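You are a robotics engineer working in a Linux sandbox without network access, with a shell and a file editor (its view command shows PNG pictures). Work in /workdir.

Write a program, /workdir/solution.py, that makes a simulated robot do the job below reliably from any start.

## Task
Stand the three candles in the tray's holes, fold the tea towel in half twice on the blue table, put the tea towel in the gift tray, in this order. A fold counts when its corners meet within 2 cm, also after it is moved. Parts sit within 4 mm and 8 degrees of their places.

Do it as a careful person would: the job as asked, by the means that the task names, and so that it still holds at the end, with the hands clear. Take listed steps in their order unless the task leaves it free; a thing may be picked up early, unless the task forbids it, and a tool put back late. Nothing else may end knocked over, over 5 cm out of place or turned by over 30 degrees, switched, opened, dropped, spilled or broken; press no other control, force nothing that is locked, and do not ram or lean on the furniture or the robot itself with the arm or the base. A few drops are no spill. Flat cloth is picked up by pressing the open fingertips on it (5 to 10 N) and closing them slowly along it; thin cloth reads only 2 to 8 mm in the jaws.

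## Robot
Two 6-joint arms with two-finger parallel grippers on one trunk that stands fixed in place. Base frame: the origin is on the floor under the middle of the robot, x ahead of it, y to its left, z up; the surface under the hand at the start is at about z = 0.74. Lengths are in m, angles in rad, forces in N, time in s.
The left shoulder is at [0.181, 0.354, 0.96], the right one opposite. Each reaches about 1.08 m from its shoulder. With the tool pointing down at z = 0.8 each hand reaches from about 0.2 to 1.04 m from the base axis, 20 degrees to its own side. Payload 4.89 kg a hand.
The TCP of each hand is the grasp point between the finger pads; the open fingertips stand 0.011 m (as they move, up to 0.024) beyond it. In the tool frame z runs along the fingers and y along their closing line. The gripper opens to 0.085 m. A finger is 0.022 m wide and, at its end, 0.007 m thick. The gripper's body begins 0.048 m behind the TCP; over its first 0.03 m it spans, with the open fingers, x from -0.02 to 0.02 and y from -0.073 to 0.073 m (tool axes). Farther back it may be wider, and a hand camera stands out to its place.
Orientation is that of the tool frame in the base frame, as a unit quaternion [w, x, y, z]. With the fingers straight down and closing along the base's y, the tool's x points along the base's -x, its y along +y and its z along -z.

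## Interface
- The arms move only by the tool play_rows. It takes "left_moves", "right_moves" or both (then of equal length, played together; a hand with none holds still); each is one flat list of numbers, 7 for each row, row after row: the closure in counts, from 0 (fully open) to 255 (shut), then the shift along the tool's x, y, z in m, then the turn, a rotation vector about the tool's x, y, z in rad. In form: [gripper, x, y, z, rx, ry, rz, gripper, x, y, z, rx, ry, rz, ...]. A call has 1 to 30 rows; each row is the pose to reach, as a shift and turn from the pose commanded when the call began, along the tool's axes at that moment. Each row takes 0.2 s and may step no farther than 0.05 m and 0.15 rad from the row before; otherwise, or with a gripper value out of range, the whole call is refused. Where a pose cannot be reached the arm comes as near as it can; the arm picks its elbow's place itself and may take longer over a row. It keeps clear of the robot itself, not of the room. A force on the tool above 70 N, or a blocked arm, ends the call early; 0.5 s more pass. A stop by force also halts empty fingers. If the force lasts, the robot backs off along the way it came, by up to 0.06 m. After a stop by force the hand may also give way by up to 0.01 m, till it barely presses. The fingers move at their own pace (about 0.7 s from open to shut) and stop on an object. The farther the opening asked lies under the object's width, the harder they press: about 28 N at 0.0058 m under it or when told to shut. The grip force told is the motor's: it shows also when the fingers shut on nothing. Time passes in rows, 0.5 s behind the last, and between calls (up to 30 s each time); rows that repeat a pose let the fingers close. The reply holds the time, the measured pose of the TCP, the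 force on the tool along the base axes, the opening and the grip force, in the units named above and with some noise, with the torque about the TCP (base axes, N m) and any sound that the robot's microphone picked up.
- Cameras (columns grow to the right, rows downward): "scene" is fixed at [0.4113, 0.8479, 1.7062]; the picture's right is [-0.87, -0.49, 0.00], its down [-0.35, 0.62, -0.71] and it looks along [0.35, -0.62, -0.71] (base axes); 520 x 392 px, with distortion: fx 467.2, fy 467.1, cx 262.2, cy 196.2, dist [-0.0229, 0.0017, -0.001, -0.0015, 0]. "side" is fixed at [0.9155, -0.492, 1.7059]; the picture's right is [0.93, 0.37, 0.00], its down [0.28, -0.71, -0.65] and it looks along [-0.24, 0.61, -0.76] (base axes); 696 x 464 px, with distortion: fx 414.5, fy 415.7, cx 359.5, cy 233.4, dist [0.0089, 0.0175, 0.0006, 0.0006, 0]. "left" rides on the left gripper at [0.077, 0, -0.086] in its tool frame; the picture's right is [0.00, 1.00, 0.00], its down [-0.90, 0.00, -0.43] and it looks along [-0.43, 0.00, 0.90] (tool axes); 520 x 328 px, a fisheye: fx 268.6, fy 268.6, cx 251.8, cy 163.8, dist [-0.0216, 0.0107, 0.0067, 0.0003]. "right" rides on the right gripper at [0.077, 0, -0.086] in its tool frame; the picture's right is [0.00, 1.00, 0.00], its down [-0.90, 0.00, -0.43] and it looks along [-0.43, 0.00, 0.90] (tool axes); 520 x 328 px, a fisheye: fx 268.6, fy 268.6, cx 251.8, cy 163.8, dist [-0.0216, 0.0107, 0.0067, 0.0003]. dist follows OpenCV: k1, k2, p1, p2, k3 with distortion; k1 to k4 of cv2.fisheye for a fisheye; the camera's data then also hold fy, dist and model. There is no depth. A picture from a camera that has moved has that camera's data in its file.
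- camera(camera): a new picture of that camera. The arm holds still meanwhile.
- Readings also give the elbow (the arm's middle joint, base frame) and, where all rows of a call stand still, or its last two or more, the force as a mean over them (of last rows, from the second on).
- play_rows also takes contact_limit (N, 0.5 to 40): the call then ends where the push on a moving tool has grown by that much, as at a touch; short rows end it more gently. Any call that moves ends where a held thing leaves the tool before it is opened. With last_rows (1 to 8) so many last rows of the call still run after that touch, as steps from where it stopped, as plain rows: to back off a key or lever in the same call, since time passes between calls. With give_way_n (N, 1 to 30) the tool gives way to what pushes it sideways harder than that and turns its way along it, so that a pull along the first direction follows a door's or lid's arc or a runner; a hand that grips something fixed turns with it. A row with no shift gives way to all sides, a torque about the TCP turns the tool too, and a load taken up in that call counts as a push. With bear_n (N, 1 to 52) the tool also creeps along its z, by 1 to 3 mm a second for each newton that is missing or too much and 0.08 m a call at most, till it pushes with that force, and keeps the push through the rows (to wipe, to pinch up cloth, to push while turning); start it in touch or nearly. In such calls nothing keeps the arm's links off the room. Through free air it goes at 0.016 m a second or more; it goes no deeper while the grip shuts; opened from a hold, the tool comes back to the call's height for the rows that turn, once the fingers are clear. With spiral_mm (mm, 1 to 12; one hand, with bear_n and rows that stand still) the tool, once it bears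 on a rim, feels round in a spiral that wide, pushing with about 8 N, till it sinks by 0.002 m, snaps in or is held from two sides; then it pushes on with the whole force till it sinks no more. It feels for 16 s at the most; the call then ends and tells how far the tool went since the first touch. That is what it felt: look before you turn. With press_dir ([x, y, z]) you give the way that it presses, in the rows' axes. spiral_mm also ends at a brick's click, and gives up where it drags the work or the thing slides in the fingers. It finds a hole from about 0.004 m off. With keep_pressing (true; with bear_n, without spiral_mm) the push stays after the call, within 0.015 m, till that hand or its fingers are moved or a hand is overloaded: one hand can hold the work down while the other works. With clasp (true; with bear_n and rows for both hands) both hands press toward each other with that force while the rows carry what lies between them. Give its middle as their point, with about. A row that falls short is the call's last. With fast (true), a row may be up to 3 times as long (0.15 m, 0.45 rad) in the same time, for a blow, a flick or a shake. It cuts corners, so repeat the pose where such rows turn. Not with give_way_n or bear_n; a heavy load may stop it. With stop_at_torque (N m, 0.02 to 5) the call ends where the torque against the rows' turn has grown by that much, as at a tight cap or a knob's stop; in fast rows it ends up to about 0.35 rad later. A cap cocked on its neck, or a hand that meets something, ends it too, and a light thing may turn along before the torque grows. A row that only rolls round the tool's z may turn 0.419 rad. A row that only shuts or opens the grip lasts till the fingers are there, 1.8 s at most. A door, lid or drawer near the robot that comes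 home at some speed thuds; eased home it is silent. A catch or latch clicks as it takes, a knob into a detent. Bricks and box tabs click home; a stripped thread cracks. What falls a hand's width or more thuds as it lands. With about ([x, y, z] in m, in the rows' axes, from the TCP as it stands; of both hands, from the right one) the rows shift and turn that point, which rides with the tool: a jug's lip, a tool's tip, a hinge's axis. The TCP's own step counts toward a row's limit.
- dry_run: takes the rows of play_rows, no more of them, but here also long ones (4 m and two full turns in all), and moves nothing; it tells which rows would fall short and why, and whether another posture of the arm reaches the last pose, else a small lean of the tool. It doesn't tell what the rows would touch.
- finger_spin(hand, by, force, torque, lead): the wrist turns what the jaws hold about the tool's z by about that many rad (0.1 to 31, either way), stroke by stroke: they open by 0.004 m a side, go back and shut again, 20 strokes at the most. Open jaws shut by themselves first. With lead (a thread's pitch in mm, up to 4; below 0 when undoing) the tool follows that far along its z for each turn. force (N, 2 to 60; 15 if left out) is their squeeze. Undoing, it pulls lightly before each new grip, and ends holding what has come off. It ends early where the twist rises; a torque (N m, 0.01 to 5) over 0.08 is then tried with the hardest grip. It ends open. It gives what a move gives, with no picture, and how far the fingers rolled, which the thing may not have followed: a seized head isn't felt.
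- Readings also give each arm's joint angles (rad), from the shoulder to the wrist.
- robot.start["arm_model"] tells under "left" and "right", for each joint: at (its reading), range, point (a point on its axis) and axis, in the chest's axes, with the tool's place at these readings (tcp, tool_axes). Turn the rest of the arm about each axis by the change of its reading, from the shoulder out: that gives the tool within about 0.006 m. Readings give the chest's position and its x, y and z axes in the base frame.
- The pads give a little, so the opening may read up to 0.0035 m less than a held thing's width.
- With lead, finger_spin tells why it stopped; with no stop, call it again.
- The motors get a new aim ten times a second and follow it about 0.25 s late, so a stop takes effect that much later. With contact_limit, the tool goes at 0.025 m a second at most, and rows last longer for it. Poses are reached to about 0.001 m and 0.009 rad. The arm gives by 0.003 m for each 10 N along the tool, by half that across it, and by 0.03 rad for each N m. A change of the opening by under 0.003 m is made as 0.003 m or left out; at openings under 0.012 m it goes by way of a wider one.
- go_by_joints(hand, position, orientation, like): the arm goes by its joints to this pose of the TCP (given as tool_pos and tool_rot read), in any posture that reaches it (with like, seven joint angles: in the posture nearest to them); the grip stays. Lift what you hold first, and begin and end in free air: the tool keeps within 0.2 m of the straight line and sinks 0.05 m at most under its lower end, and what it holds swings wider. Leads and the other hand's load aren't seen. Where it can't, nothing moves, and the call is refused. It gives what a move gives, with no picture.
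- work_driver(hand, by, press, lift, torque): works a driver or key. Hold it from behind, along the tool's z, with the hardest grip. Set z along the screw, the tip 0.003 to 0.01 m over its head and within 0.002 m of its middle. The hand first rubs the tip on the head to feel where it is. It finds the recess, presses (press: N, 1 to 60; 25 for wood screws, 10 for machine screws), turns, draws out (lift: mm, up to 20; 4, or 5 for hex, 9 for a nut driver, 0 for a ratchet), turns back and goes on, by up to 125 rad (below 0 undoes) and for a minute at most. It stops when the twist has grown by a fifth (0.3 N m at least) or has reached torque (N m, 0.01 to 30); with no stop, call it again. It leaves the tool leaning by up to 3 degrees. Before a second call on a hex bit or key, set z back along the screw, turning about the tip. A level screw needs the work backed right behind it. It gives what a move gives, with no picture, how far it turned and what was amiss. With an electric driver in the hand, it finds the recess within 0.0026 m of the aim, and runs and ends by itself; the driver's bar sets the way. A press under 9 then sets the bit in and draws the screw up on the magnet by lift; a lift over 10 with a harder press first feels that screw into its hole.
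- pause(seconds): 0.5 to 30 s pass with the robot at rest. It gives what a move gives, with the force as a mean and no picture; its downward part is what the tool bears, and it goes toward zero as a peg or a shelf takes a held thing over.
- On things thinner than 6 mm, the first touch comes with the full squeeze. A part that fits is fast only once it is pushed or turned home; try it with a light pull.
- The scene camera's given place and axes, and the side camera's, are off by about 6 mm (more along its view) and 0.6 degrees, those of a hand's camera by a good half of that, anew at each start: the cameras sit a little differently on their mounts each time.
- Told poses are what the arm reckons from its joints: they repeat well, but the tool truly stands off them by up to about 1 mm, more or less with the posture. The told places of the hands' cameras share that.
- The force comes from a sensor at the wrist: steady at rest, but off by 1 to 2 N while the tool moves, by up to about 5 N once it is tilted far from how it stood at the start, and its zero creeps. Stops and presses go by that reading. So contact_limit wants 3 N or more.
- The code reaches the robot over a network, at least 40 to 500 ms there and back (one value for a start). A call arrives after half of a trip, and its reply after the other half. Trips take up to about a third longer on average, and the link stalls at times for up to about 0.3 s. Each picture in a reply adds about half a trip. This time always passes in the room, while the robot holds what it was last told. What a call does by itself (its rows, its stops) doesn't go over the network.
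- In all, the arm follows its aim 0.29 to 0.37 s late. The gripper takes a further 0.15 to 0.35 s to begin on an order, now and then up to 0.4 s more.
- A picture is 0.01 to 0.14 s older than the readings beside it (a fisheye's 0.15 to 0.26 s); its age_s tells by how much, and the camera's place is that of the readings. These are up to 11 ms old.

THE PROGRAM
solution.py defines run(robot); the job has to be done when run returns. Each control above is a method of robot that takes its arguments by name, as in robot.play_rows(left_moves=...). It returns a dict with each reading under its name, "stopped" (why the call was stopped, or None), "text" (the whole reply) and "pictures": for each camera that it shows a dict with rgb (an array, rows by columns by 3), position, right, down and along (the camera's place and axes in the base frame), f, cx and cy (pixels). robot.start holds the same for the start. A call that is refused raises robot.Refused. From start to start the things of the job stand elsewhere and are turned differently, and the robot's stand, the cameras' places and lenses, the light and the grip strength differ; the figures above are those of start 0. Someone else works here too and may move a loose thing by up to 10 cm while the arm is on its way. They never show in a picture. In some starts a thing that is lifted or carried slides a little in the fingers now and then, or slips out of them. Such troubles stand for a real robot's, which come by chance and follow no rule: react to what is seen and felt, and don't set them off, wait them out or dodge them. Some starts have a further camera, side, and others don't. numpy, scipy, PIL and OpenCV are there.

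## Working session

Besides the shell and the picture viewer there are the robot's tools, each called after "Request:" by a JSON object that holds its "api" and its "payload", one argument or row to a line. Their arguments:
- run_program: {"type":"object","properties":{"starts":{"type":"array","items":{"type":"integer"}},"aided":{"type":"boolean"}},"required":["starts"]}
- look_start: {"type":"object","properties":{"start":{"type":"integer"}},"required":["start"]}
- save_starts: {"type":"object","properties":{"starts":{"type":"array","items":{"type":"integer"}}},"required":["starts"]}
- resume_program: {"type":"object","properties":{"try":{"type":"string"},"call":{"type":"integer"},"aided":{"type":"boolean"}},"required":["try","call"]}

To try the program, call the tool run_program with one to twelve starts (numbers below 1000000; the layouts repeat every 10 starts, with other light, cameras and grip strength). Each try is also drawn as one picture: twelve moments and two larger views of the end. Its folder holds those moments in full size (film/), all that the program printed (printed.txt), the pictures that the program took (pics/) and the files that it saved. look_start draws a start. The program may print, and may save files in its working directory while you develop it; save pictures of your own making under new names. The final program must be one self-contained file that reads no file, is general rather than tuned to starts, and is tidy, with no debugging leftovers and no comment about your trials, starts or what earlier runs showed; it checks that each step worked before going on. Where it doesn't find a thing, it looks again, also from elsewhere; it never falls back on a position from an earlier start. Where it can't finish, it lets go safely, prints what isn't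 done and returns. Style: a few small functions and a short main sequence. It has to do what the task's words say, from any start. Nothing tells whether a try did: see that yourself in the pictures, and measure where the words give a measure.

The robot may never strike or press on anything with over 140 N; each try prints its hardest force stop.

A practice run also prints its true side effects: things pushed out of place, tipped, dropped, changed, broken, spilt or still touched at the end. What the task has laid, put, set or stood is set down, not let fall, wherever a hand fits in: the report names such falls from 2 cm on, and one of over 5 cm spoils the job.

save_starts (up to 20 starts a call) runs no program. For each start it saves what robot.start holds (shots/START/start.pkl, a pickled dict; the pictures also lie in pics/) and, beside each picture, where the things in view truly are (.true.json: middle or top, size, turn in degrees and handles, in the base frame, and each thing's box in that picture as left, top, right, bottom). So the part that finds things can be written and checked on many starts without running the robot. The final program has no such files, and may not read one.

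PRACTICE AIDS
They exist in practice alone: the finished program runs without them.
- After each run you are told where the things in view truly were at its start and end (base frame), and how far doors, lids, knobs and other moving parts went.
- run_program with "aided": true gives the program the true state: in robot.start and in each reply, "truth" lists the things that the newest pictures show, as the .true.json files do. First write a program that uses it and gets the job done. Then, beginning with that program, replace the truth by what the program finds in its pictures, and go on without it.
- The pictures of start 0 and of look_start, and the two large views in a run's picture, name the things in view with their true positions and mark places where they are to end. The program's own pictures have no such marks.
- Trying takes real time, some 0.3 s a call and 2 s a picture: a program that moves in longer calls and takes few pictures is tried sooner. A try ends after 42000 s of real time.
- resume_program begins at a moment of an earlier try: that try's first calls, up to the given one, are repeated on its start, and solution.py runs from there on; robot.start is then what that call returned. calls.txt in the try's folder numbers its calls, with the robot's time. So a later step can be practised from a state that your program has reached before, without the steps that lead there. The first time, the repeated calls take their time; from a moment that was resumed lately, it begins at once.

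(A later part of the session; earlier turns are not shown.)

```bash
cd /workdir; for k in 140 146 147 148; do echo "=== $k"; sed -n '/CANDLES/,$p' runs/035_start$k/log.txt | grep -v "pinched\|lifted\|laid \|slid l\|slid r\|placed" | cut -c1-260; done
```

```text
=== 140
#68 [341s clk 126.7] CANDLES True
#71 [352s clk 129.8] == s0: [[1019, 278, 741], [942, 158, 741], [789, 153, 741], [863, 262, 792]] open 0.23 top 0.822 pairs [140, 141, 143, 153, 165, 262]
#71 [352s clk 129.8] share 0.24 corners [] straight []
#71 [352s clk 129.8] chosen l0:0.44/18
#75 [433s clk 141.8] trail left [0.51 0.2 ] 83 room 0.035 reach 0.102 apart 1.00 edge False
#82 [607s clk 160.9] == s1: [[812, 667, 748], [821, 201, 753], [792, 162, 741], [829, 438, 742]] open 0.35 top 0.782 pairs [50, 230, 237, 278, 466, 505]
#82 [607s clk 160.9] share 0.35 corners [] straight []
#82 [607s clk 160.9] chosen l0:0.39/3 r2:0.54/35
#89 [944s clk 182.7] taut 0.433 True l:[ 0.746  0.445  1.139  0.006 -0.    -0.004] w=0.0032 F=[ 0.  -2.  -0.4] r:[0.748 0.01  1.143 0.01  0.078 0.046] w=0.0040 F=[ 0.2  2.  -0.3]
#89 [945s clk 182.7] spread [0.11 0.34] 0 room 0.028 reach 0.033 apart 0.21 edge True
#95 [1085s clk 195.4] == s2: [[983, 467, 741], [1004, 4, 765], [967, -25, 743], [722, 356, 741]] open 0.55 top 0.773 pairs [52, 284, 452, 453, 464, 492]
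#95 [1085s clk 195.4] share 0.57 corners [0.96, 0.76] straight []
#95 [1085s clk 195.4] chosen EL3:0.96/2 r2:0.58/34
#102 [1325s clk 219.2] taut 0.440 True l:[ 0.768  0.447  1.139 -1.559 -0.007 -0.004] w=0.0029 F=[ 0.1 -1.2 -0.2] r:[0.766 0.005 1.141 0.009 0.131 0.072] w=0.0122 F=[ 0.3  0.6 -0.2]
#102 [1325s clk 219.2] spread [0.11 0.36] 0 room 0.023 reach 0.016 apart 0.21 edge True
#108 [1473s clk 233.6] == s3: [[699, 361, 741], [1014, -2, 753], [974, -25, 741], [953, 453, 741]] open 0.49 top 0.776 pairs [48, 270, 459, 474, 478, 481]
#108 [1473s clk 233.6] share 0.51 corners [0.97, 0.87] straight []
#108 [1473s clk 233.6] chosen EL0:0.97/4 r2:0.54/12
#115 [1716s clk 256.6] taut 0.468 True l:[ 0.766  0.462  1.139 -1.562  0.001 -0.007] w=0.0029 F=[-0.4 -1.6  0.2] r:[ 0.767 -0.008  1.144 -0.003  0.124  0.082] w=0.0047 F=[0.8 1.5 0. ]
#115 [1716s clk 256.6] spread [0.11 0.36] 0 room 0.023 reach 0.022 apart 0.23 edge True
#121 [1831s clk 270.4] == s4: [[961, 465, 744], [1035, 9, 741], [975, -46, 741], [829, 321, 741]] open 0.3 top 0.787 pairs [81, 195, 374, 395, 462, 511]
#121 [1831s clk 270.4] share 0.33 corners [0.72] straight []
#121 [1832s clk 270.4] chosen l3:0.72/38
#125 [1961s clk 287.2] trail left [0.51 0.2 ] 83 room 0.035 reach 0.102 apart 1.00 edge False
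#132 [2131s clk 307.0] == s5: [[955, 420, 744], [794, 160, 741], [689, 294, 741], [832, 616, 745]] open 0.49 top 0.794 pairs [170, 231, 294, 306, 352, 458]
#132 [2131s clk 307.0] share 0.49 corners [0.94, 0.92] straight []
#132 [2131s clk 307.0] chosen l3:0.47/51 r1:0.94/5
#139 [2348s clk 325.4] taut 0.471 True l:[ 0.745  0.463  1.139  0.    -0.004 -0.006] w=0.0025 F=[-0.3 -2.9 -0.1] r:[ 0.747 -0.009  1.142  0.004  0.082  0.048] w=0.0032 F=[0.5 3.2 0.6]
#139 [2348s clk 325.4] spread [0.11 0.34] 0 room 0.028 reach 0.041 apart 0.24 edge True
#145 [2480s clk 338.3] == s6: [[830, 388, 741], [1002, -19, 741], [698, 122, 747], [891, 476, 747]] open 0.64 top 0.764 pairs [107, 297, 335, 403, 442, 507]
#145 [2480s clk 338.3] share 0.66 corners [0.98] straight []
#145 [2480s clk 338.3] chosen EL3:0.50/35 R2:0.98/6
#152 [2681s clk 361.6] taut 0.365 True l:[0.766 0.41  1.139 1.578 0.    0.   ] w=0.0032 F=[-0.4 -0.8 -0.5] r:[ 0.764  0.042  1.14   1.577  0.102 -0.162] w=0.0130 F=[0.  1.  0.7]
#152 [2681s clk 361.6] spread [0.07 0.36] 0 room 0.019 reach 0.017 apart 0.15 edge True
#158 [2804s clk 374.9] == s7: [[740, 403, 742], [734, -12, 752], [909, -86, 752], [927, 145, 753]] open 0.48 top 0.78 pairs [190, 232, 249, 319, 415, 517]
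#158 [2804s clk 374.9] share 0.49 corners [0.75] straight []
#158 [2804s clk 374.9] chosen El0:0.30/2 R1:0.75/6
#165 [3016s clk 397.3] taut 0.365 True l:[ 0.767  0.409  1.138  0.004 -0.008  0.   ] w=0.0101 F=[ 0.1 -2.5 -0.6] r:[ 0.762  0.041  1.141  1.574  0.112 -0.169] w=0.0029 F=[0.5 2.8 0.8]
#165 [3016s clk 397.3] spread [0.07 0.36] 0 room 0.019 reach 0.017 apart 0.15 edge True
#171 [3117s clk 410.0] == s8: [[986, 397, 772], [961, -31, 743], [732, -72, 742], [671, 419, 741]] open 0.82 top 0.773 pairs [233, 317, 430, 495, 534, 535]
#171 [3117s clk 410.0] share 0.84 corners [0.99, 0.98, 0.88] straight [7]
#171 [3117s clk 410.0] !FOLD skew 0.007 anchor left
#174 [3128s clk 413.8] == over [([1, 4], 0.88), ([-3, 0], 0.96)] span 0.497 table 68: [[188, 310, 31], [-233, 231, 2], [-245, -2, 1], [250, 0, 0]] open 0.82 top 0.773 pairs [233, 317, 430, 495, 534, 535]
#182 [3228s clk 431.7] nipped 29N 28N l:[ 0.615  0.425  0.764 -1.577 -0.006  0.902] w=0.0022 F=[0.8 2.1 2. ] r:[ 0.618 -0.028  0.765  1.574  0.003 -0.903] w=0.0022 F=[1.2 0.8 1.3]
#185 [3277s clk 436.1] == hang: [[237, -115, 17], [-245, -68, 28], [-235, -88, 381], [248, -85, 370]] open 0.14 top 1.122 pairs [354, 354, 483, 484, 597, 599]
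#188 [3343s clk 442.4] == tail [([6, 19], 0.87), ([-6, 43], 0.82)] span 0.494 bed 0: [[242, -1, 4], [-243, -1, 5], [-233, 57, 79], [250, 81, 69]] open 0.56 top 0.82 pairs [94, 105, 484, 484, 485, 504]
#194 [3397s clk 452.4] == strip: [[242, -1, 4], [-244, -1, 4], [-233, -10, 8], [254, 16, 0]] open 0.52 top 0.758 pairs [15, 22, 475, 486, 488, 498]
#194 [3397s clk 452.4] STRIP depths [184, 183, 186, 182, 182, 182] length 0.500 corners [0.97, 0.93, 0.79]
#202 [3484s clk 473.2] == over [([5, -6], 0.88), ([18, 5], 1.08)] span 0.178 table 65: [[102, 477, 4], [73, -12, 4], [84, -1, 7], [63, 487, 1]] open 0.53 top 0.758 pairs [16, 40, 478, 488, 490, 499]
#211 [3564s clk 493.0] nipped 29N 29N l:[ 0.618  0.177  0.767 -1.565  0.298  0.904] w=0.0025 F=[1.5 2.4 1.2] r:[ 0.618  0.037  0.767  1.581  0.301 -0.895] w=0.0029 F=[0.8 1.4 1. ]
#214 [3606s clk 497.1] == hang: [[109, -100, 44], [65, -94, 533], [78, -89, 525], [83, -108, 33]] open 0.06 top 1.274 pairs [16, 29, 482, 491, 492, 501]
#217 [3684s clk 503.6] == tail [([48, -11], 0.54), ([54, 7], 0.98)] span 0.181 bed 0: [[85, 18, 0], [52, 47, 92], [66, 51, 83], [72, 12, 1]] open 0.26 top 0.833 pairs [14, 17, 91, 91, 100, 102]
#220 [3743s clk 509.1] SHORT 0.062 the right forearm leant on something, up to 34 N | hardest press of base, trunk or arm so far: 33 N | stops so far: 1 | stopped in row 3 (right hand): the arm was blocked (forearm on something outside); the commanded pose is 
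#220 [3743s clk 509.1] SHORT 0.060 the right forearm leant on something, up to 34 N | hardest press of base, trunk or arm so far: 33 N | stops so far: 1 | stopped in row 3 (right hand): the arm was blocked (forearm on something outside); the commanded pose is 
#222 [3761s clk 514.0] == packet: [[83, 4, 0], [70, -7, 12], [84, 5, 9], [69, -1, 1]] open 0.26 top 0.772 pairs [9, 13, 15, 18, 18, 20]
=== 146
#60 [304s clk 110.9] CANDLES True
#63 [315s clk 114.6] == s0: [[892, -6, 741], [829, -137, 741], [655, -161, 741], [755, -20, 774]] open 0.24 top 0.818 pairs [142, 142, 145, 176, 176, 283]
#63 [315s clk 114.6] share 0.25 corners [] straight []
#63 [316s clk 114.6] chosen l0:0.49/15
#67 [446s clk 130.8] trail left [0.57 0.14] 90 room 0.048 reach 0.100 apart 1.00 edge False
#74 [656s clk 152.0] == s1: [[715, 467, 741], [727, 83, 741], [825, -13, 741], [722, 263, 741]] open 0.35 top 0.786 pairs [137, 180, 204, 295, 384, 492]
#74 [656s clk 152.0] share 0.33 corners [0.76] straight []
#74 [656s clk 152.0] chosen l0:0.76/27 r2:0.58/12
#81 [964s clk 176.0] taut 0.501 True l:[ 0.707  0.241  1.138 -0.01  -0.008  0.002] w=0.0105 F=[ 0.4 -1.6  0. ] r:[ 0.699 -0.26   1.139 -0.008  0.    -0.004] w=0.0028 F=[ 0.3  1.8 -0.6]
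#81 [964s clk 176.0] spread [0.25 0.34] 0 room 0.028 reach 0.129 apart 0.28 edge True
#87 [1118s clk 189.3] == s2: [[976, 423, 749], [673, 68, 741], [919, -130, 741], [746, 225, 741]] open 0.58 top 0.763 pairs [173, 304, 316, 395, 467, 556]
#87 [1118s clk 189.3] share 0.59 corners [0.87, 0.83] straight []
#87 [1118s clk 189.3] chosen El0:0.60/4 R1:0.87/5
#94 [1362s clk 212.8] taut 0.426 True l:[ 0.747  0.242  1.14  -0.01  -0.006 -0.   ] w=0.0037 F=[-0.1 -2.8 -0.2] r:[ 0.74  -0.184  1.139  1.562 -0.006  0.006] w=0.0025 F=[ 0.3  3.1 -0.3]
#94 [1363s clk 212.8] spread [0.15 0.38] 0 room 0.043 reach 0.109 apart 0.22 edge True
#100 [1485s clk 225.4] == s3: [[953, 291, 744], [944, -183, 743], [658, -158, 749], [895, -28, 744]] open 0.49 top 0.765 pairs [163, 270, 287, 324, 474, 537]
#100 [1485s clk 225.4] share 0.50 corners [0.97, 0.95] straight []
#100 [1486s clk 225.4] chosen l2:0.97/4
#104 [1606s clk 241.9] trail left [0.57 0.14] 90 room 0.048 reach 0.100 apart 1.00 edge False
#111 [1790s clk 264.2] == s4: [[836, 8, 741], [730, 306, 741], [687, 487, 749], [689, 132, 743]] open 0.28 top 0.791 pairs [179, 186, 192, 316, 355, 502]
#111 [1790s clk 264.2] share 0.27 corners [0.83] straight []
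#111 [1790s clk 264.2] chosen l2:0.83/1 r0:0.59/4
#118 [1969s clk 284.2] taut 0.490 True l:[ 0.706  0.234  1.138 -0.006 -0.008  0.006] w=0.0031 F=[ 0.2 -3.  -0.2] r:[ 0.698 -0.256  1.139 -0.008 -0.     0.008] w=0.0037 F=[-0.2  2.4 -0.3]
#118 [1969s clk 284.2] spread [0.11 0.34] 0 room 0.028 reach 0.155 apart 0.28 edge True
#124 [2101s clk 297.6] == s5: [[955, -319, 742], [741, 83, 764], [954, 249, 743], [696, -102, 751]] open 0.58 top 0.767 pairs [191, 271, 338, 436, 456, 568]
#124 [2101s clk 297.6] share 0.59 corners [0.78, 0.7] straight []
#124 [2101s clk 297.6] chosen El2:0.34/58 R3:0.78/4
#131 [2343s clk 321.3] taut 0.394 True l:[ 0.743  0.228  1.138 -0.02  -0.002 -0.006] w=0.0053 F=[ 0.  -2.6  0.1] r:[ 0.744 -0.166  1.14   1.564  0.001  0.01 ] w=0.0028 F=[0.1 3.1 0. ]
#131 [2343s clk 321.3] spread [0.15 0.38] 0 room 0.043 reach 0.105 apart 0.19 edge True
#137 [2469s clk 334.5] == s6: [[696, -137, 748], [880, 33, 769], [927, 276, 748], [931, -156, 743]] open 0.4 top 0.775 pairs [197, 236, 248, 251, 432, 473]
#137 [2469s clk 334.5] share 0.42 corners [0.77] straight []
#137 [2470s clk 334.5] chosen l0:0.77/4
#141 [2594s clk 350.1] trail left [0.57 0.14] 90 room 0.048 reach 0.100 apart 1.00 edge False
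#148 [2791s clk 371.7] == s7: [[717, 484, 741], [815, 118, 765], [816, -40, 741], [696, 276, 741]] open 0.32 top 0.78 pairs [160, 199, 209, 338, 380, 533]
#148 [2791s clk 371.7] share 0.31 corners [0.82] straight []
#148 [2791s clk 371.7] chosen l0:0.82/9 r2:0.56/9
#155 [3058s clk 395.2] taut 0.450 True l:[ 0.707  0.216  1.139 -0.006 -0.008  0.002] w=0.0053 F=[ 0.2 -2.5 -0.3] r:[ 0.701 -0.233  1.141 -0.01   0.    -0.006] w=0.0040 F=[ 0.   2.5 -0.1]
#155 [3059s clk 395.2] spread [0.11 0.34] 0 room 0.028 reach 0.151 apart 0.24 edge True
#161 [3193s clk 409.9] == s8: [[939, 234, 744], [712, -110, 741], [913, -293, 742], [708, 83, 741]] open 0.57 top 0.775 pairs [193, 272, 276, 412, 428, 528]
#161 [3193s clk 409.9] share 0.58 corners [0.96, 0.87, 0.84] straight []
#161 [3193s clk 409.9] chosen EL3:0.87/3 r2:0.33/5
#168 [3395s clk 433.2] taut 0.385 True l:[ 0.745  0.221  1.14  -1.574 -0.006 -0.008] w=0.0037 F=[-0.3 -1.7  0.2] r:[ 0.741 -0.164  1.139 -0.014 -0.004 -0.   ] w=0.0124 F=[ 0.4  1.5 -0.3]
#168 [3395s clk 433.2] spread [0.13 0.38] 0 room 0.043 reach 0.109 apart 0.18 edge True
#174 [3479s clk 447.5] == s9: [[694, 260, 747], [641, -229, 741], [980, -253, 755], [962, 210, 746]] open 0.88 top 0.768 pairs [273, 340, 463, 492, 544, 587]
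#174 [3479s clk 447.5] share 0.89 corners [0.93, 0.91, 0.78, 0.73] straight [-6]
#174 [3479s clk 447.5] !FOLD skew 0.007 anchor left
#177 [3488s clk 451.3] == over [([3, -5], 0.67), ([0, -1], 0.71)] span 0.491 table 156: [[244, 6, 6], [-248, 3, 0], [-238, 342, 14], [221, 277, 5]] open 0.88 top 0.768 pairs [273, 340, 463, 492, 544, 587]
#185 [3553s clk 468.9] nipped 23N 23N l:[ 0.565  0.249  0.765 -1.576  0.005  0.9  ] w=0.0015 F=[ 1.1 -1.1 -1.7] r:[ 0.561 -0.206  0.765  1.555  0.003 -0.903] w=0.0015 F=[3.1 3.2 1.2]
#188 [3580s clk 472.3] == hang: [[239, -85, 373], [-242, -88, 377], [-250, -120, 31], [236, -116, 21]] open 0.18 top 1.118 pairs [348, 353, 481, 485, 596, 597]
#191 [3628s clk 477.6] == tail [([6, 13], 0.91), ([3, 7], 0.69)] span 0.486 bed 0: [[237, 88, 70], [-245, 92, 72], [-249, 2, 0], [237, 0, 0]] open 0.59 top 0.813 pairs [112, 115, 482, 486, 496, 499]
#197 [3688s clk 487.6] == strip: [[245, 16, 3], [-237, -5, 1], [-249, 3, 0], [237, -1, 0]] open 0.51 top 0.758 pairs [14, 19, 474, 482, 486, 494]
#197 [3688s clk 487.6] STRIP depths [178, 181, 183, 183, 181, 180] length 0.494 corners [1.0, 0.97, 0.79, 0.78]
#205 [3797s clk 508.0] == over [([3, 0], 0.81), ([9, -3], 0.77)] span 0.181 table 69: [[87, 489, 1], [83, 1, 1], [74, -11, 0], [121, 476, 0]] open 0.53 top 0.758 pairs [15, 37, 477, 488, 490, 501]
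#213 [3894s clk 524.8] nipped 24N 24N l:[ 0.565  0.079  0.768 -1.576  0.306  0.898] w=0.0028 F=[ 1.7 -0.8 -1.6] r:[ 0.564 -0.06   0.768  1.569  0.292 -0.894] w=0.0028 F=[3.  2.9 1.6]
#216 [3944s clk 528.9] == hang: [[94, -93, 27], [81, -85, 518], [74, -90, 525], [111, -108, 38]] open 0.06 top 1.266 pairs [11, 25, 481, 489, 491, 498]
#219 [4021s clk 535.1] == tail [([50, -29], 0.5), ([52, 24], 0.81)] span 0.182 bed 0: [[90, 19, 3], [52, 51, 75], [44, 47, 83], [87, 18, 9]] open 0.27 top 0.824 pairs [7, 12, 82, 88, 91, 97]
#224 [4077s clk 545.8] == packet: [[90, 14, 0], [83, 14, 8], [78, 2, 6], [87, 13, 5]] open 0.26 top 0.758 pairs [5, 6, 11, 13, 14, 18]
=== 147
#63 [318s clk 117.9] CANDLES True
#66 [329s clk 121.8] == s0: [[957, 85, 741], [861, -41, 741], [731, -12, 741], [823, 61, 790]] open 0.23 top 0.826 pairs [119, 127, 133, 145, 158, 246]
#66 [329s clk 121.8] share 0.22 corners [] straight []
#66 [330s clk 121.8] chosen l0:0.59/14
#70 [472s clk 137.5] trail left [0.59 0.14] 90 room 0.033 reach 0.107 apart 1.00 edge False
#77 [689s clk 157.1] == s1: [[792, 576, 741], [788, 173, 741], [716, 109, 742], [707, 363, 741]] open 0.4 top 0.791 pairs [96, 207, 229, 254, 403, 473]
#77 [689s clk 157.1] share 0.44 corners [] straight []
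#77 [689s clk 157.1] chosen l0:0.59/81 r2:0.52/56
#83 [892s clk 173.7] SHORT 0.006 stopped in row 14 (left hand): the held thing left the tool; the commanded pose is now the measured one l:[ 0.752  0.251  1.139 -0.     0.002 -0.002] w=0.0000 F=[0.1 0.8 0. ]
#83 [892s clk 173.7] SHORT 0.007 stopped in row 14 (left hand): the held thing left the tool; the commanded pose is now the measured one r:[ 0.752 -0.178  1.139 -0.002 -0.008 -0.   ] w=0.0036 F=[ 0.3 -0.4 -0.1]
#85 [954s clk 178.4] taut 0.577 False l:[ 0.751  0.326  1.146 -0.002  0.002 -0.004] w=0.0000 F=[-0.1  0.3  0.1] r:[ 0.749 -0.252  1.145 -0.004  0.002  0.004] w=0.0036 F=[-0.1  1.  -0.1]
#85 [954s clk 178.4] spread [0.11 0.34] 0 room 0.028 reach 0.100 apart 0.23 edge True
#91 [1124s clk 192.3] == s2: [[840, -186, 741], [857, -224, 741], [927, -190, 742], [644, -182, 744]] open 0.2 top 0.791 pairs [42, 78, 87, 196, 217, 283]
#91 [1124s clk 192.3] share 0.21 corners [] straight []
#91 [1124s clk 192.3] chosen l1:0.50/111
#95 [1281s clk 210.5] trail left [0.59 0.14] 90 room 0.033 reach 0.107 apart 1.00 edge False
#103 [1516s clk 233.8] == s3: [[666, 487, 743], [806, 125, 741], [792, 67, 741], [743, 441, 741]] open 0.36 top 0.781 pairs [60, 90, 322, 377, 388, 438]
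#103 [1516s clk 233.8] share 0.37 corners [0.98, 0.85] straight []
#103 [1516s clk 233.8] chosen l0:0.98/3 r2:0.85/2
#110 [1768s clk 260.2] taut 0.519 True l:[ 0.753  0.298  1.141 -0.006 -0.006 -0.008] w=0.0032 F=[ 0.2 -1.5 -0.2] r:[ 0.75  -0.221  1.14  -0.002 -0.004 -0.006] w=0.0028 F=[-0.3  1.7 -0.1]
#110 [1768s clk 260.2] spread [0.13 0.34] 0 room 0.028 reach 0.105 apart 0.31 edge True
#116 [1882s clk 273.4] == s4: [[976, 359, 744], [736, -25, 741], [958, -194, 743], [726, 148, 741]] open 0.55 top 0.771 pairs [173, 279, 327, 413, 453, 553]
#116 [1882s clk 273.4] share 0.56 corners [0.88, 0.85, 0.82] straight []
#116 [1882s clk 273.4] chosen El0:0.53/9 R1:0.85/2
#123 [2123s clk 297.1] taut 0.406 True l:[ 0.772  0.221  1.139 -0.008  0.    -0.01 ] w=0.0028 F=[0.3 0.  0.1] r:[ 0.769 -0.185  1.139  1.562 -0.003  0.008] w=0.0028 F=[-0.3  0.7  0.1]
#123 [2124s clk 297.1] spread [0.09 0.36] 0 room 0.023 reach 0.081 apart 0.20 edge True
#129 [2233s clk 310.8] == s5: [[982, 278, 753], [955, -186, 743], [710, -220, 745], [699, 268, 741]] open 0.83 top 0.762 pairs [247, 283, 465, 488, 521, 567]
#129 [2233s clk 310.8] share 0.84 corners [0.98, 0.97, 0.71, 0.7] straight [1]
#129 [2233s clk 310.8] !FOLD skew 0.007 anchor right
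#132 [2245s clk 314.7] == over [([5, 0], 0.85), ([-1, -2], 0.8)] span 0.490 table 107: [[250, 284, 12], [-214, 251, 2], [-244, 6, 4], [244, 1, 0]] open 0.83 top 0.762 pairs [247, 283, 465, 488, 521, 567]
#140 [2342s clk 332.1] nipped 32N 33N l:[ 0.616  0.237  0.765 -1.573  0.008  0.898] w=0.0016 F=[-0.  -0.4  1.4] r:[ 0.614 -0.218  0.764  1.569 -0.005 -0.895] w=0.0016 F=[-0.2  0.  -0.8]
#143 [2387s clk 335.6] == hang: [[249, -66, 15], [-240, -64, 21], [-240, -85, 374], [241, -84, 370]] open 0.14 top 1.115 pairs [354, 356, 481, 489, 595, 607]
#146 [2454s clk 341.1] == tail [([5, 1], 0.81), ([1, 15], 0.96)] span 0.488 bed 0: [[244, 0, 4], [-244, 1, 0], [-243, 88, 72], [237, 100, 68]] open 0.6 top 0.813 pairs [113, 120, 480, 487, 496, 499]
#152 [2518s clk 351.0] == strip: [[245, -9, 4], [-245, 1, 0], [-246, 14, 2], [234, -2, 4]] open 0.51 top 0.758 pairs [13, 14, 478, 480, 490, 491]
#152 [2518s clk 351.0] STRIP depths [181, 184, 188, 183, 181, 179] length 0.490 corners [0.98, 0.98, 0.92]
#155 [2526s clk 353.6] == s6: [[731, 255, 745], [753, -234, 741], [766, -235, 743], [739, 244, 745]] open 0.51 top 0.758 pairs [13, 14, 478, 480, 490, 491]
#155 [2526s clk 353.6] share 0.53 corners [0.92, 0.9, 0.87] straight [-177]
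#155 [2526s clk 353.6] chosen EL3:0.87/168 R2:0.92/164
#162 [2782s clk 377.0] taut 0.473 True l:[ 0.774  0.253  1.14  -1.572  0.001 -0.004] w=0.0032 F=[0.2 0.3 0. ] r:[ 0.773 -0.22   1.14   1.571 -0.001  0.013] w=0.0040 F=[0.1 0.2 0.1]
#162 [2783s clk 377.0] spread [0.11 0.36] 0 room 0.023 reach 0.083 apart 0.27 edge True
#168 [2910s clk 390.6] == s7: [[851, 285, 745], [873, -206, 741], [907, -212, 745], [879, 282, 743]] open 0.48 top 0.78 pairs [28, 35, 488, 492, 495, 500]
#168 [2910s clk 390.6] share 0.49 corners [0.91, 0.9, 0.76, 0.75] straight [3, -176]
#168 [2910s clk 390.6] chosen EL0:0.91/5 R1:0.75/6
#175 [3115s clk 414.4] taut 0.474 True l:[ 0.777  0.253  1.139 -1.574  0.    -0.017] w=0.0108 F=[ 0.4  0.3 -0.2] r:[ 0.776 -0.221  1.139  1.565  0.003  0.008] w=0.0036 F=[-0.3  0.5  0. ]
#175 [3116s clk 414.4] spread [0.11 0.36] 0 room 0.023 reach 0.083 apart 0.27 edge True
#181 [3219s clk 428.6] == s8: [[697, 176, 743], [963, -226, 743], [1015, -214, 741], [1029, 278, 749]] open 0.64 top 0.77 pairs [53, 347, 482, 492, 503, 508]
#181 [3219s clk 428.6] share 0.65 corners [0.97, 0.93, 0.9] straight []
#181 [3219s clk 428.6] chosen EL0:0.97/3 r1:0.36/4
#188 [3407s clk 450.9] taut 0.421 True l:[ 0.774  0.227  1.139 -1.574  0.    -0.011] w=0.0028 F=[ 0.3 -1.1 -0.4] r:[ 0.772 -0.195  1.138 -0.006  0.002 -0.006] w=0.0040 F=[-0.1  1.6  0.1]
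#188 [3408s clk 450.9] spread [0.09 0.36] 0 room 0.021 reach 0.081 apart 0.21 edge True
#194 [3488s clk 465.3] == s9: [[974, 238, 743], [973, -236, 741], [710, -236, 743], [716, 256, 741]] open 0.84 top 0.759 pairs [259, 263, 474, 492, 543, 555]
#194 [3488s clk 465.3] share 0.84 corners [0.97, 0.94, 0.78] straight [-1]
#194 [3488s clk 465.3] !FOLD skew 0.007 anchor right
#197 [3497s clk 469.2] == over [([4, 0], 0.77), ([-3, 3], 0.8)] span 0.493 table 125: [[233, 260, 2], [-241, 265, 0], [-244, 2, 2], [248, 2, 0]] open 0.84 top 0.759 pairs [259, 263, 474, 492, 543, 555]
#205 [3564s clk 487.0] nipped 32N 33N l:[ 0.616  0.237  0.765 -1.579 -0.004  0.898] w=0.0016 F=[-0.1 -0.6  1.7] r:[ 0.613 -0.217  0.764  1.566  0.001 -0.896] w=0.0016 F=[-0.5 -0.1 -0.9]
#208 [3602s clk 491.4] == hang: [[244, -58, 15], [-243, -74, 15], [-241, -87, 370], [246, -85, 370]] open 0.13 top 1.111 pairs [355, 356, 487, 487, 602, 604]
#211 [3658s clk 496.8] == tail [([8, 10], 0.89), ([1, 15], 0.82)] span 0.484 bed 0: [[240, -2, 0], [-243, 0, 0], [-243, 87, 71], [242, 91, 67]] open 0.6 top 0.812 pairs [112, 115, 483, 485, 496, 498]
#217 [3729s clk 507.7] == strip: [[241, -7, 0], [-244, 0, 0], [-248, 17, 1], [239, -2, 2]] open 0.51 top 0.758 pairs [6, 17, 483, 485, 487, 490]
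#217 [3729s clk 507.7] STRIP depths [182, 183, 183, 180, 179, 178] length 0.490 corners [0.99, 0.98, 0.97, 0.86]
#225 [3842s clk 528.6] == over [([3, -3], 0.93), ([3, -1], 0.85)] span 0.182 table 71: [[-84, -4, 0], [-118, 458, 0], [-100, 464, 2], [-79, 0, 2]] open 0.5 top 0.76 pairs [7, 19, 460, 464, 465, 468]
#234 [3946s clk 547.2] nipped 33N 32N l:[ 0.616  0.071  0.768 -1.573  0.3    0.899] w=0.0024 F=[1.  0.5 0.2] r:[ 0.615 -0.068  0.767  1.57   0.298 -0.901] w=0.0024 F=[-0.5  0.3 -0.9]
#237 [3993s clk 551.4] == hang: [[-82, -88, 518], [-85, -115, 27], [-79, -80, 26], [-76, -87, 518]] open 0.05 top 1.261 pairs [6, 36, 492, 492, 492, 492]
#240 [4060s clk 557.8] == tail [([58, -4], 0.92), ([56, 0], 0.41)] span 0.181 bed 0: [[-81, 43, 77], [-75, 1, 9], [-88, 12, 1], [-76, 44, 76]] open 0.26 top 0.819 pairs [5, 19, 80, 80, 82, 82]
#245 [4112s clk 568.8] == packet: [[-86, 8, 4], [-75, 0, 1], [-88, 12, 0], [-80, 10, 5]] open 0.26 top 0.769 pairs [6, 6, 10, 12, 14, 18]
=== 148
#72 [401s clk 143.3] CANDLES True
#75 [415s clk 147.4] == s0: [[979, 164, 741], [894, 39, 741], [728, 17, 741], [807, 142, 768]] open 0.23 top 0.813 pairs [138, 150, 151, 167, 175, 291]
#75 [415s clk 147.4] share 0.24 corners [] straight []
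#75 [416s clk 147.4] chosen l0:0.57/7
#79 [549s clk 164.1] trail left [0.49 0.14] 90 room 0.034 reach 0.127 apart 1.00 edge False
#86 [779s clk 184.0] == s1: [[757, 592, 741], [731, 211, 741], [820, 66, 745], [761, 320, 741]] open 0.39 top 0.777 pairs [113, 170, 261, 272, 382, 530]
#86 [779s clk 184.0] share 0.39 corners [0.77] straight []
#86 [779s clk 184.0] chosen l0:0.77/16 r2:0.57/2
#93 [1134s clk 207.7] taut 0.502 True l:[ 0.753  0.437  1.139 -0.002 -0.006 -0.004] w=0.0019 F=[-0.2 -2.   0.2] r:[ 0.752 -0.065  1.141 -0.006 -0.01  -0.008] w=0.0029 F=[-0.2  2.  -0.2]
#93 [1134s clk 207.7] spread [0.11 0.34] 0 room 0.026 reach 0.062 apart 0.27 edge True
#99 [1288s clk 221.8] == s2: [[1005, 458, 741], [752, 81, 743], [1002, -122, 745], [754, 280, 741]] open 0.57 top 0.764 pairs [199, 308, 322, 454, 472, 580]
#99 [1288s clk 221.8] share 0.58 corners [0.89, 0.76] straight []
#99 [1288s clk 221.8] chosen EL3:0.89/2 r2:0.56/6
#106 [1551s clk 246.4] taut 0.417 True l:[ 0.771  0.376  1.139 -1.568  0.006 -0.003] w=0.0029 F=[-0.7 -1.5 -0.1] r:[ 0.77  -0.042  1.14  -0.004  0.04   0.014] w=0.0029 F=[-0.5  1.5  0.4]
#106 [1552s clk 246.4] spread [0.09 0.36] 0 room 0.022 reach 0.035 apart 0.20 edge True
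#112 [1691s clk 261.6] == s3: [[698, 352, 741], [746, -132, 744], [991, -106, 743], [980, 362, 743]] open 0.83 top 0.771 pairs [246, 282, 468, 486, 544, 547]
#112 [1691s clk 261.6] share 0.84 corners [0.96, 0.81] straight []
#112 [1691s clk 261.6] chosen EL0:0.96/1 r1:0.53/11
#119 [1878s clk 285.5] taut 0.420 True l:[ 0.769  0.374  1.139 -1.562 -0.    -0.003] w=0.0041 F=[-0.4 -2.9 -0.3] r:[ 0.771 -0.046  1.138 -0.005  0.036  0.028] w=0.0024 F=[-0.4  2.2  0.2]
#119 [1879s clk 285.5] spread [0.09 0.36] 0 room 0.022 reach 0.036 apart 0.21 edge True
#125 [2006s clk 300.4] == s4: [[955, 404, 749], [982, -76, 745], [747, -111, 741], [705, 376, 741]] open 0.82 top 0.766 pairs [238, 252, 481, 489, 530, 555]
#125 [2006s clk 300.4] share 0.84 corners [0.98, 0.77, 0.71] straight [6]
#125 [2006s clk 300.4] !FOLD skew 0.007 anchor left
#128 [2018s clk 304.4] == over [([1, 1], 0.8), ([3, -9], 0.7)] span 0.490 table 104: [[253, 253, 8], [-228, 242, 4], [-244, 5, 0], [244, 1, 0]] open 0.82 top 0.766 pairs [238, 252, 481, 489, 530, 555]
#136 [2131s clk 322.9] nipped 30N 30N l:[ 0.616  0.382  0.765 -1.574 -0.003  0.903] w=0.0017 F=[0.4 1.2 1.7] r:[ 0.616 -0.072  0.765  1.569  0.004 -0.898] w=0.0019 F=[-0.1 -0.6  1.2]
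#139 [2193s clk 327.4] == hang: [[250, -91, 17], [-237, -89, 14], [-239, -83, 366], [233, -84, 372]] open 0.16 top 1.113 pairs [352, 355, 472, 487, 591, 601]
#142 [2267s clk 333.1] == tail [([3, 7], 0.99), ([0, 17], 0.97)] span 0.491 bed 0: [[244, -3, 0], [-244, -1, 4], [-242, 86, 64], [231, 95, 69]] open 0.61 top 0.81 pairs [105, 120, 473, 488, 489, 498]
#148 [2341s clk 343.5] == strip: [[244, -3, 0], [-244, -1, 3], [-232, 3, 2], [242, 19, 2]] open 0.52 top 0.76 pairs [12, 22, 474, 476, 486, 488]
#148 [2341s clk 343.5] STRIP depths [179, 181, 190, 189, 190, 188] length 0.492 corners [1.0, 1.0, 0.96]
#151 [2350s clk 346.4] == s5: [[743, 399, 741], [756, -89, 744], [759, -77, 743], [765, 397, 743]] open 0.52 top 0.76 pairs [12, 22, 474, 476, 486, 488]
#151 [2350s clk 346.4] share 0.54 corners [0.99, 0.96, 0.8] straight [-179]
#151 [2350s clk 346.4] chosen EL3:0.80/163 R2:0.96/176
#158 [2541s clk 367.2] taut 0.476 True l:[ 0.775  0.404  1.14  -1.565  0.004 -0.001] w=0.0115 F=[-0.4 -1.7 -0.2] r:[ 0.772 -0.072  1.14   1.576  0.015 -0.041] w=0.0115 F=[0.4 1.  0.6]
#158 [2541s clk 367.2] spread [0.11 0.36] 0 room 0.023 reach 0.036 apart 0.25 edge True
#164 [2656s clk 381.9] == s6: [[779, 403, 741], [811, -85, 744], [891, -78, 743], [892, 416, 741]] open 0.63 top 0.757 pairs [80, 114, 489, 494, 494, 508]
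#164 [2656s clk 381.9] share 0.65 corners [0.98, 0.96, 0.93, 0.92] straight [4, -178]
#164 [2656s clk 381.9] !FOLD skew 0.002 anchor left
#172 [2743s clk 396.0] == over [([6, 4], 0.92), ([1, 1], 0.8)] span 0.486 table 68: [[240, -2, 0], [-243, -1, 3], [-240, 83, 2], [248, 114, 1]] open 0.63 top 0.757 pairs [84, 117, 483, 487, 489, 505]
#180 [2849s clk 413.8] nipped 30N 30N l:[ 0.616  0.382  0.765 -1.573 -0.004  0.898] w=0.0017 F=[0.6 1.2 1.8] r:[ 0.615 -0.072  0.765  1.568  0.006 -0.897] w=0.0017 F=[-0.4 -1.3  1.2]
#183 [2892s clk 417.6] == hang: [[236, -84, 374], [-242, -84, 373], [-247, -50, 17], [243, -62, 17]] open 0.13 top 1.115 pairs [358, 358, 478, 490, 602, 602]
#186 [2952s clk 423.1] == tail [([3, 10], 0.99), ([-3, 6], 0.93)] span 0.494 bed 0: [[242, 91, 71], [-238, 93, 69], [-245, 1, 0], [247, -2, 0]] open 0.6 top 0.812 pairs [115, 116, 480, 492, 499, 500]
#192 [3017s clk 433.4] == strip: [[242, 13, 2], [-239, 5, 2], [-246, -2, 0], [247, -2, 0]] open 0.5 top 0.758 pairs [10, 15, 480, 486, 487, 493]
#192 [3017s clk 433.4] STRIP depths [180, 183, 185, 181, 181, 180] length 0.496 corners [0.97, 0.96, 0.9, 0.82]
#200 [3144s clk 454.1] == over [([5, -1], 0.45), ([8, -1], 0.84)] span 0.179 table 69: [[78, 479, 2], [76, 0, 2], [83, -9, 0], [109, 485, 0]] open 0.53 top 0.758 pairs [12, 31, 479, 486, 488, 494]
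#209 [3257s clk 474.3] nipped 30N 30N l:[ 0.616  0.132  0.767 -1.571  0.304  0.898] w=0.0024 F=[-0.4  0.6  2.3] r:[ 0.616 -0.007  0.767  1.573  0.299 -0.903] w=0.0024 F=[-0.4 -1.5  0.8]
#212 [3307s clk 478.6] == hang: [[78, -68, 25], [71, -85, 519], [78, -88, 524], [113, -89, 31]] open 0.04 top 1.265 pairs [9, 41, 490, 494, 494, 499]
#215 [3385s clk 485.1] == tail [([47, -12], 0.62), ([59, 3], 1.06)] span 0.187 bed 0: [[62, 15, 0], [57, 52, 75], [64, 49, 81], [87, 15, 3]] open 0.27 top 0.822 pairs [10, 24, 84, 86, 88, 88]
#220 [3453s clk 496.9] == packet: [[62, 8, 0], [76, 16, 5], [84, 3, 2], [86, 7, 1]] open 0.28 top 0.771 pairs [4, 14, 15, 17, 23, 24]
```

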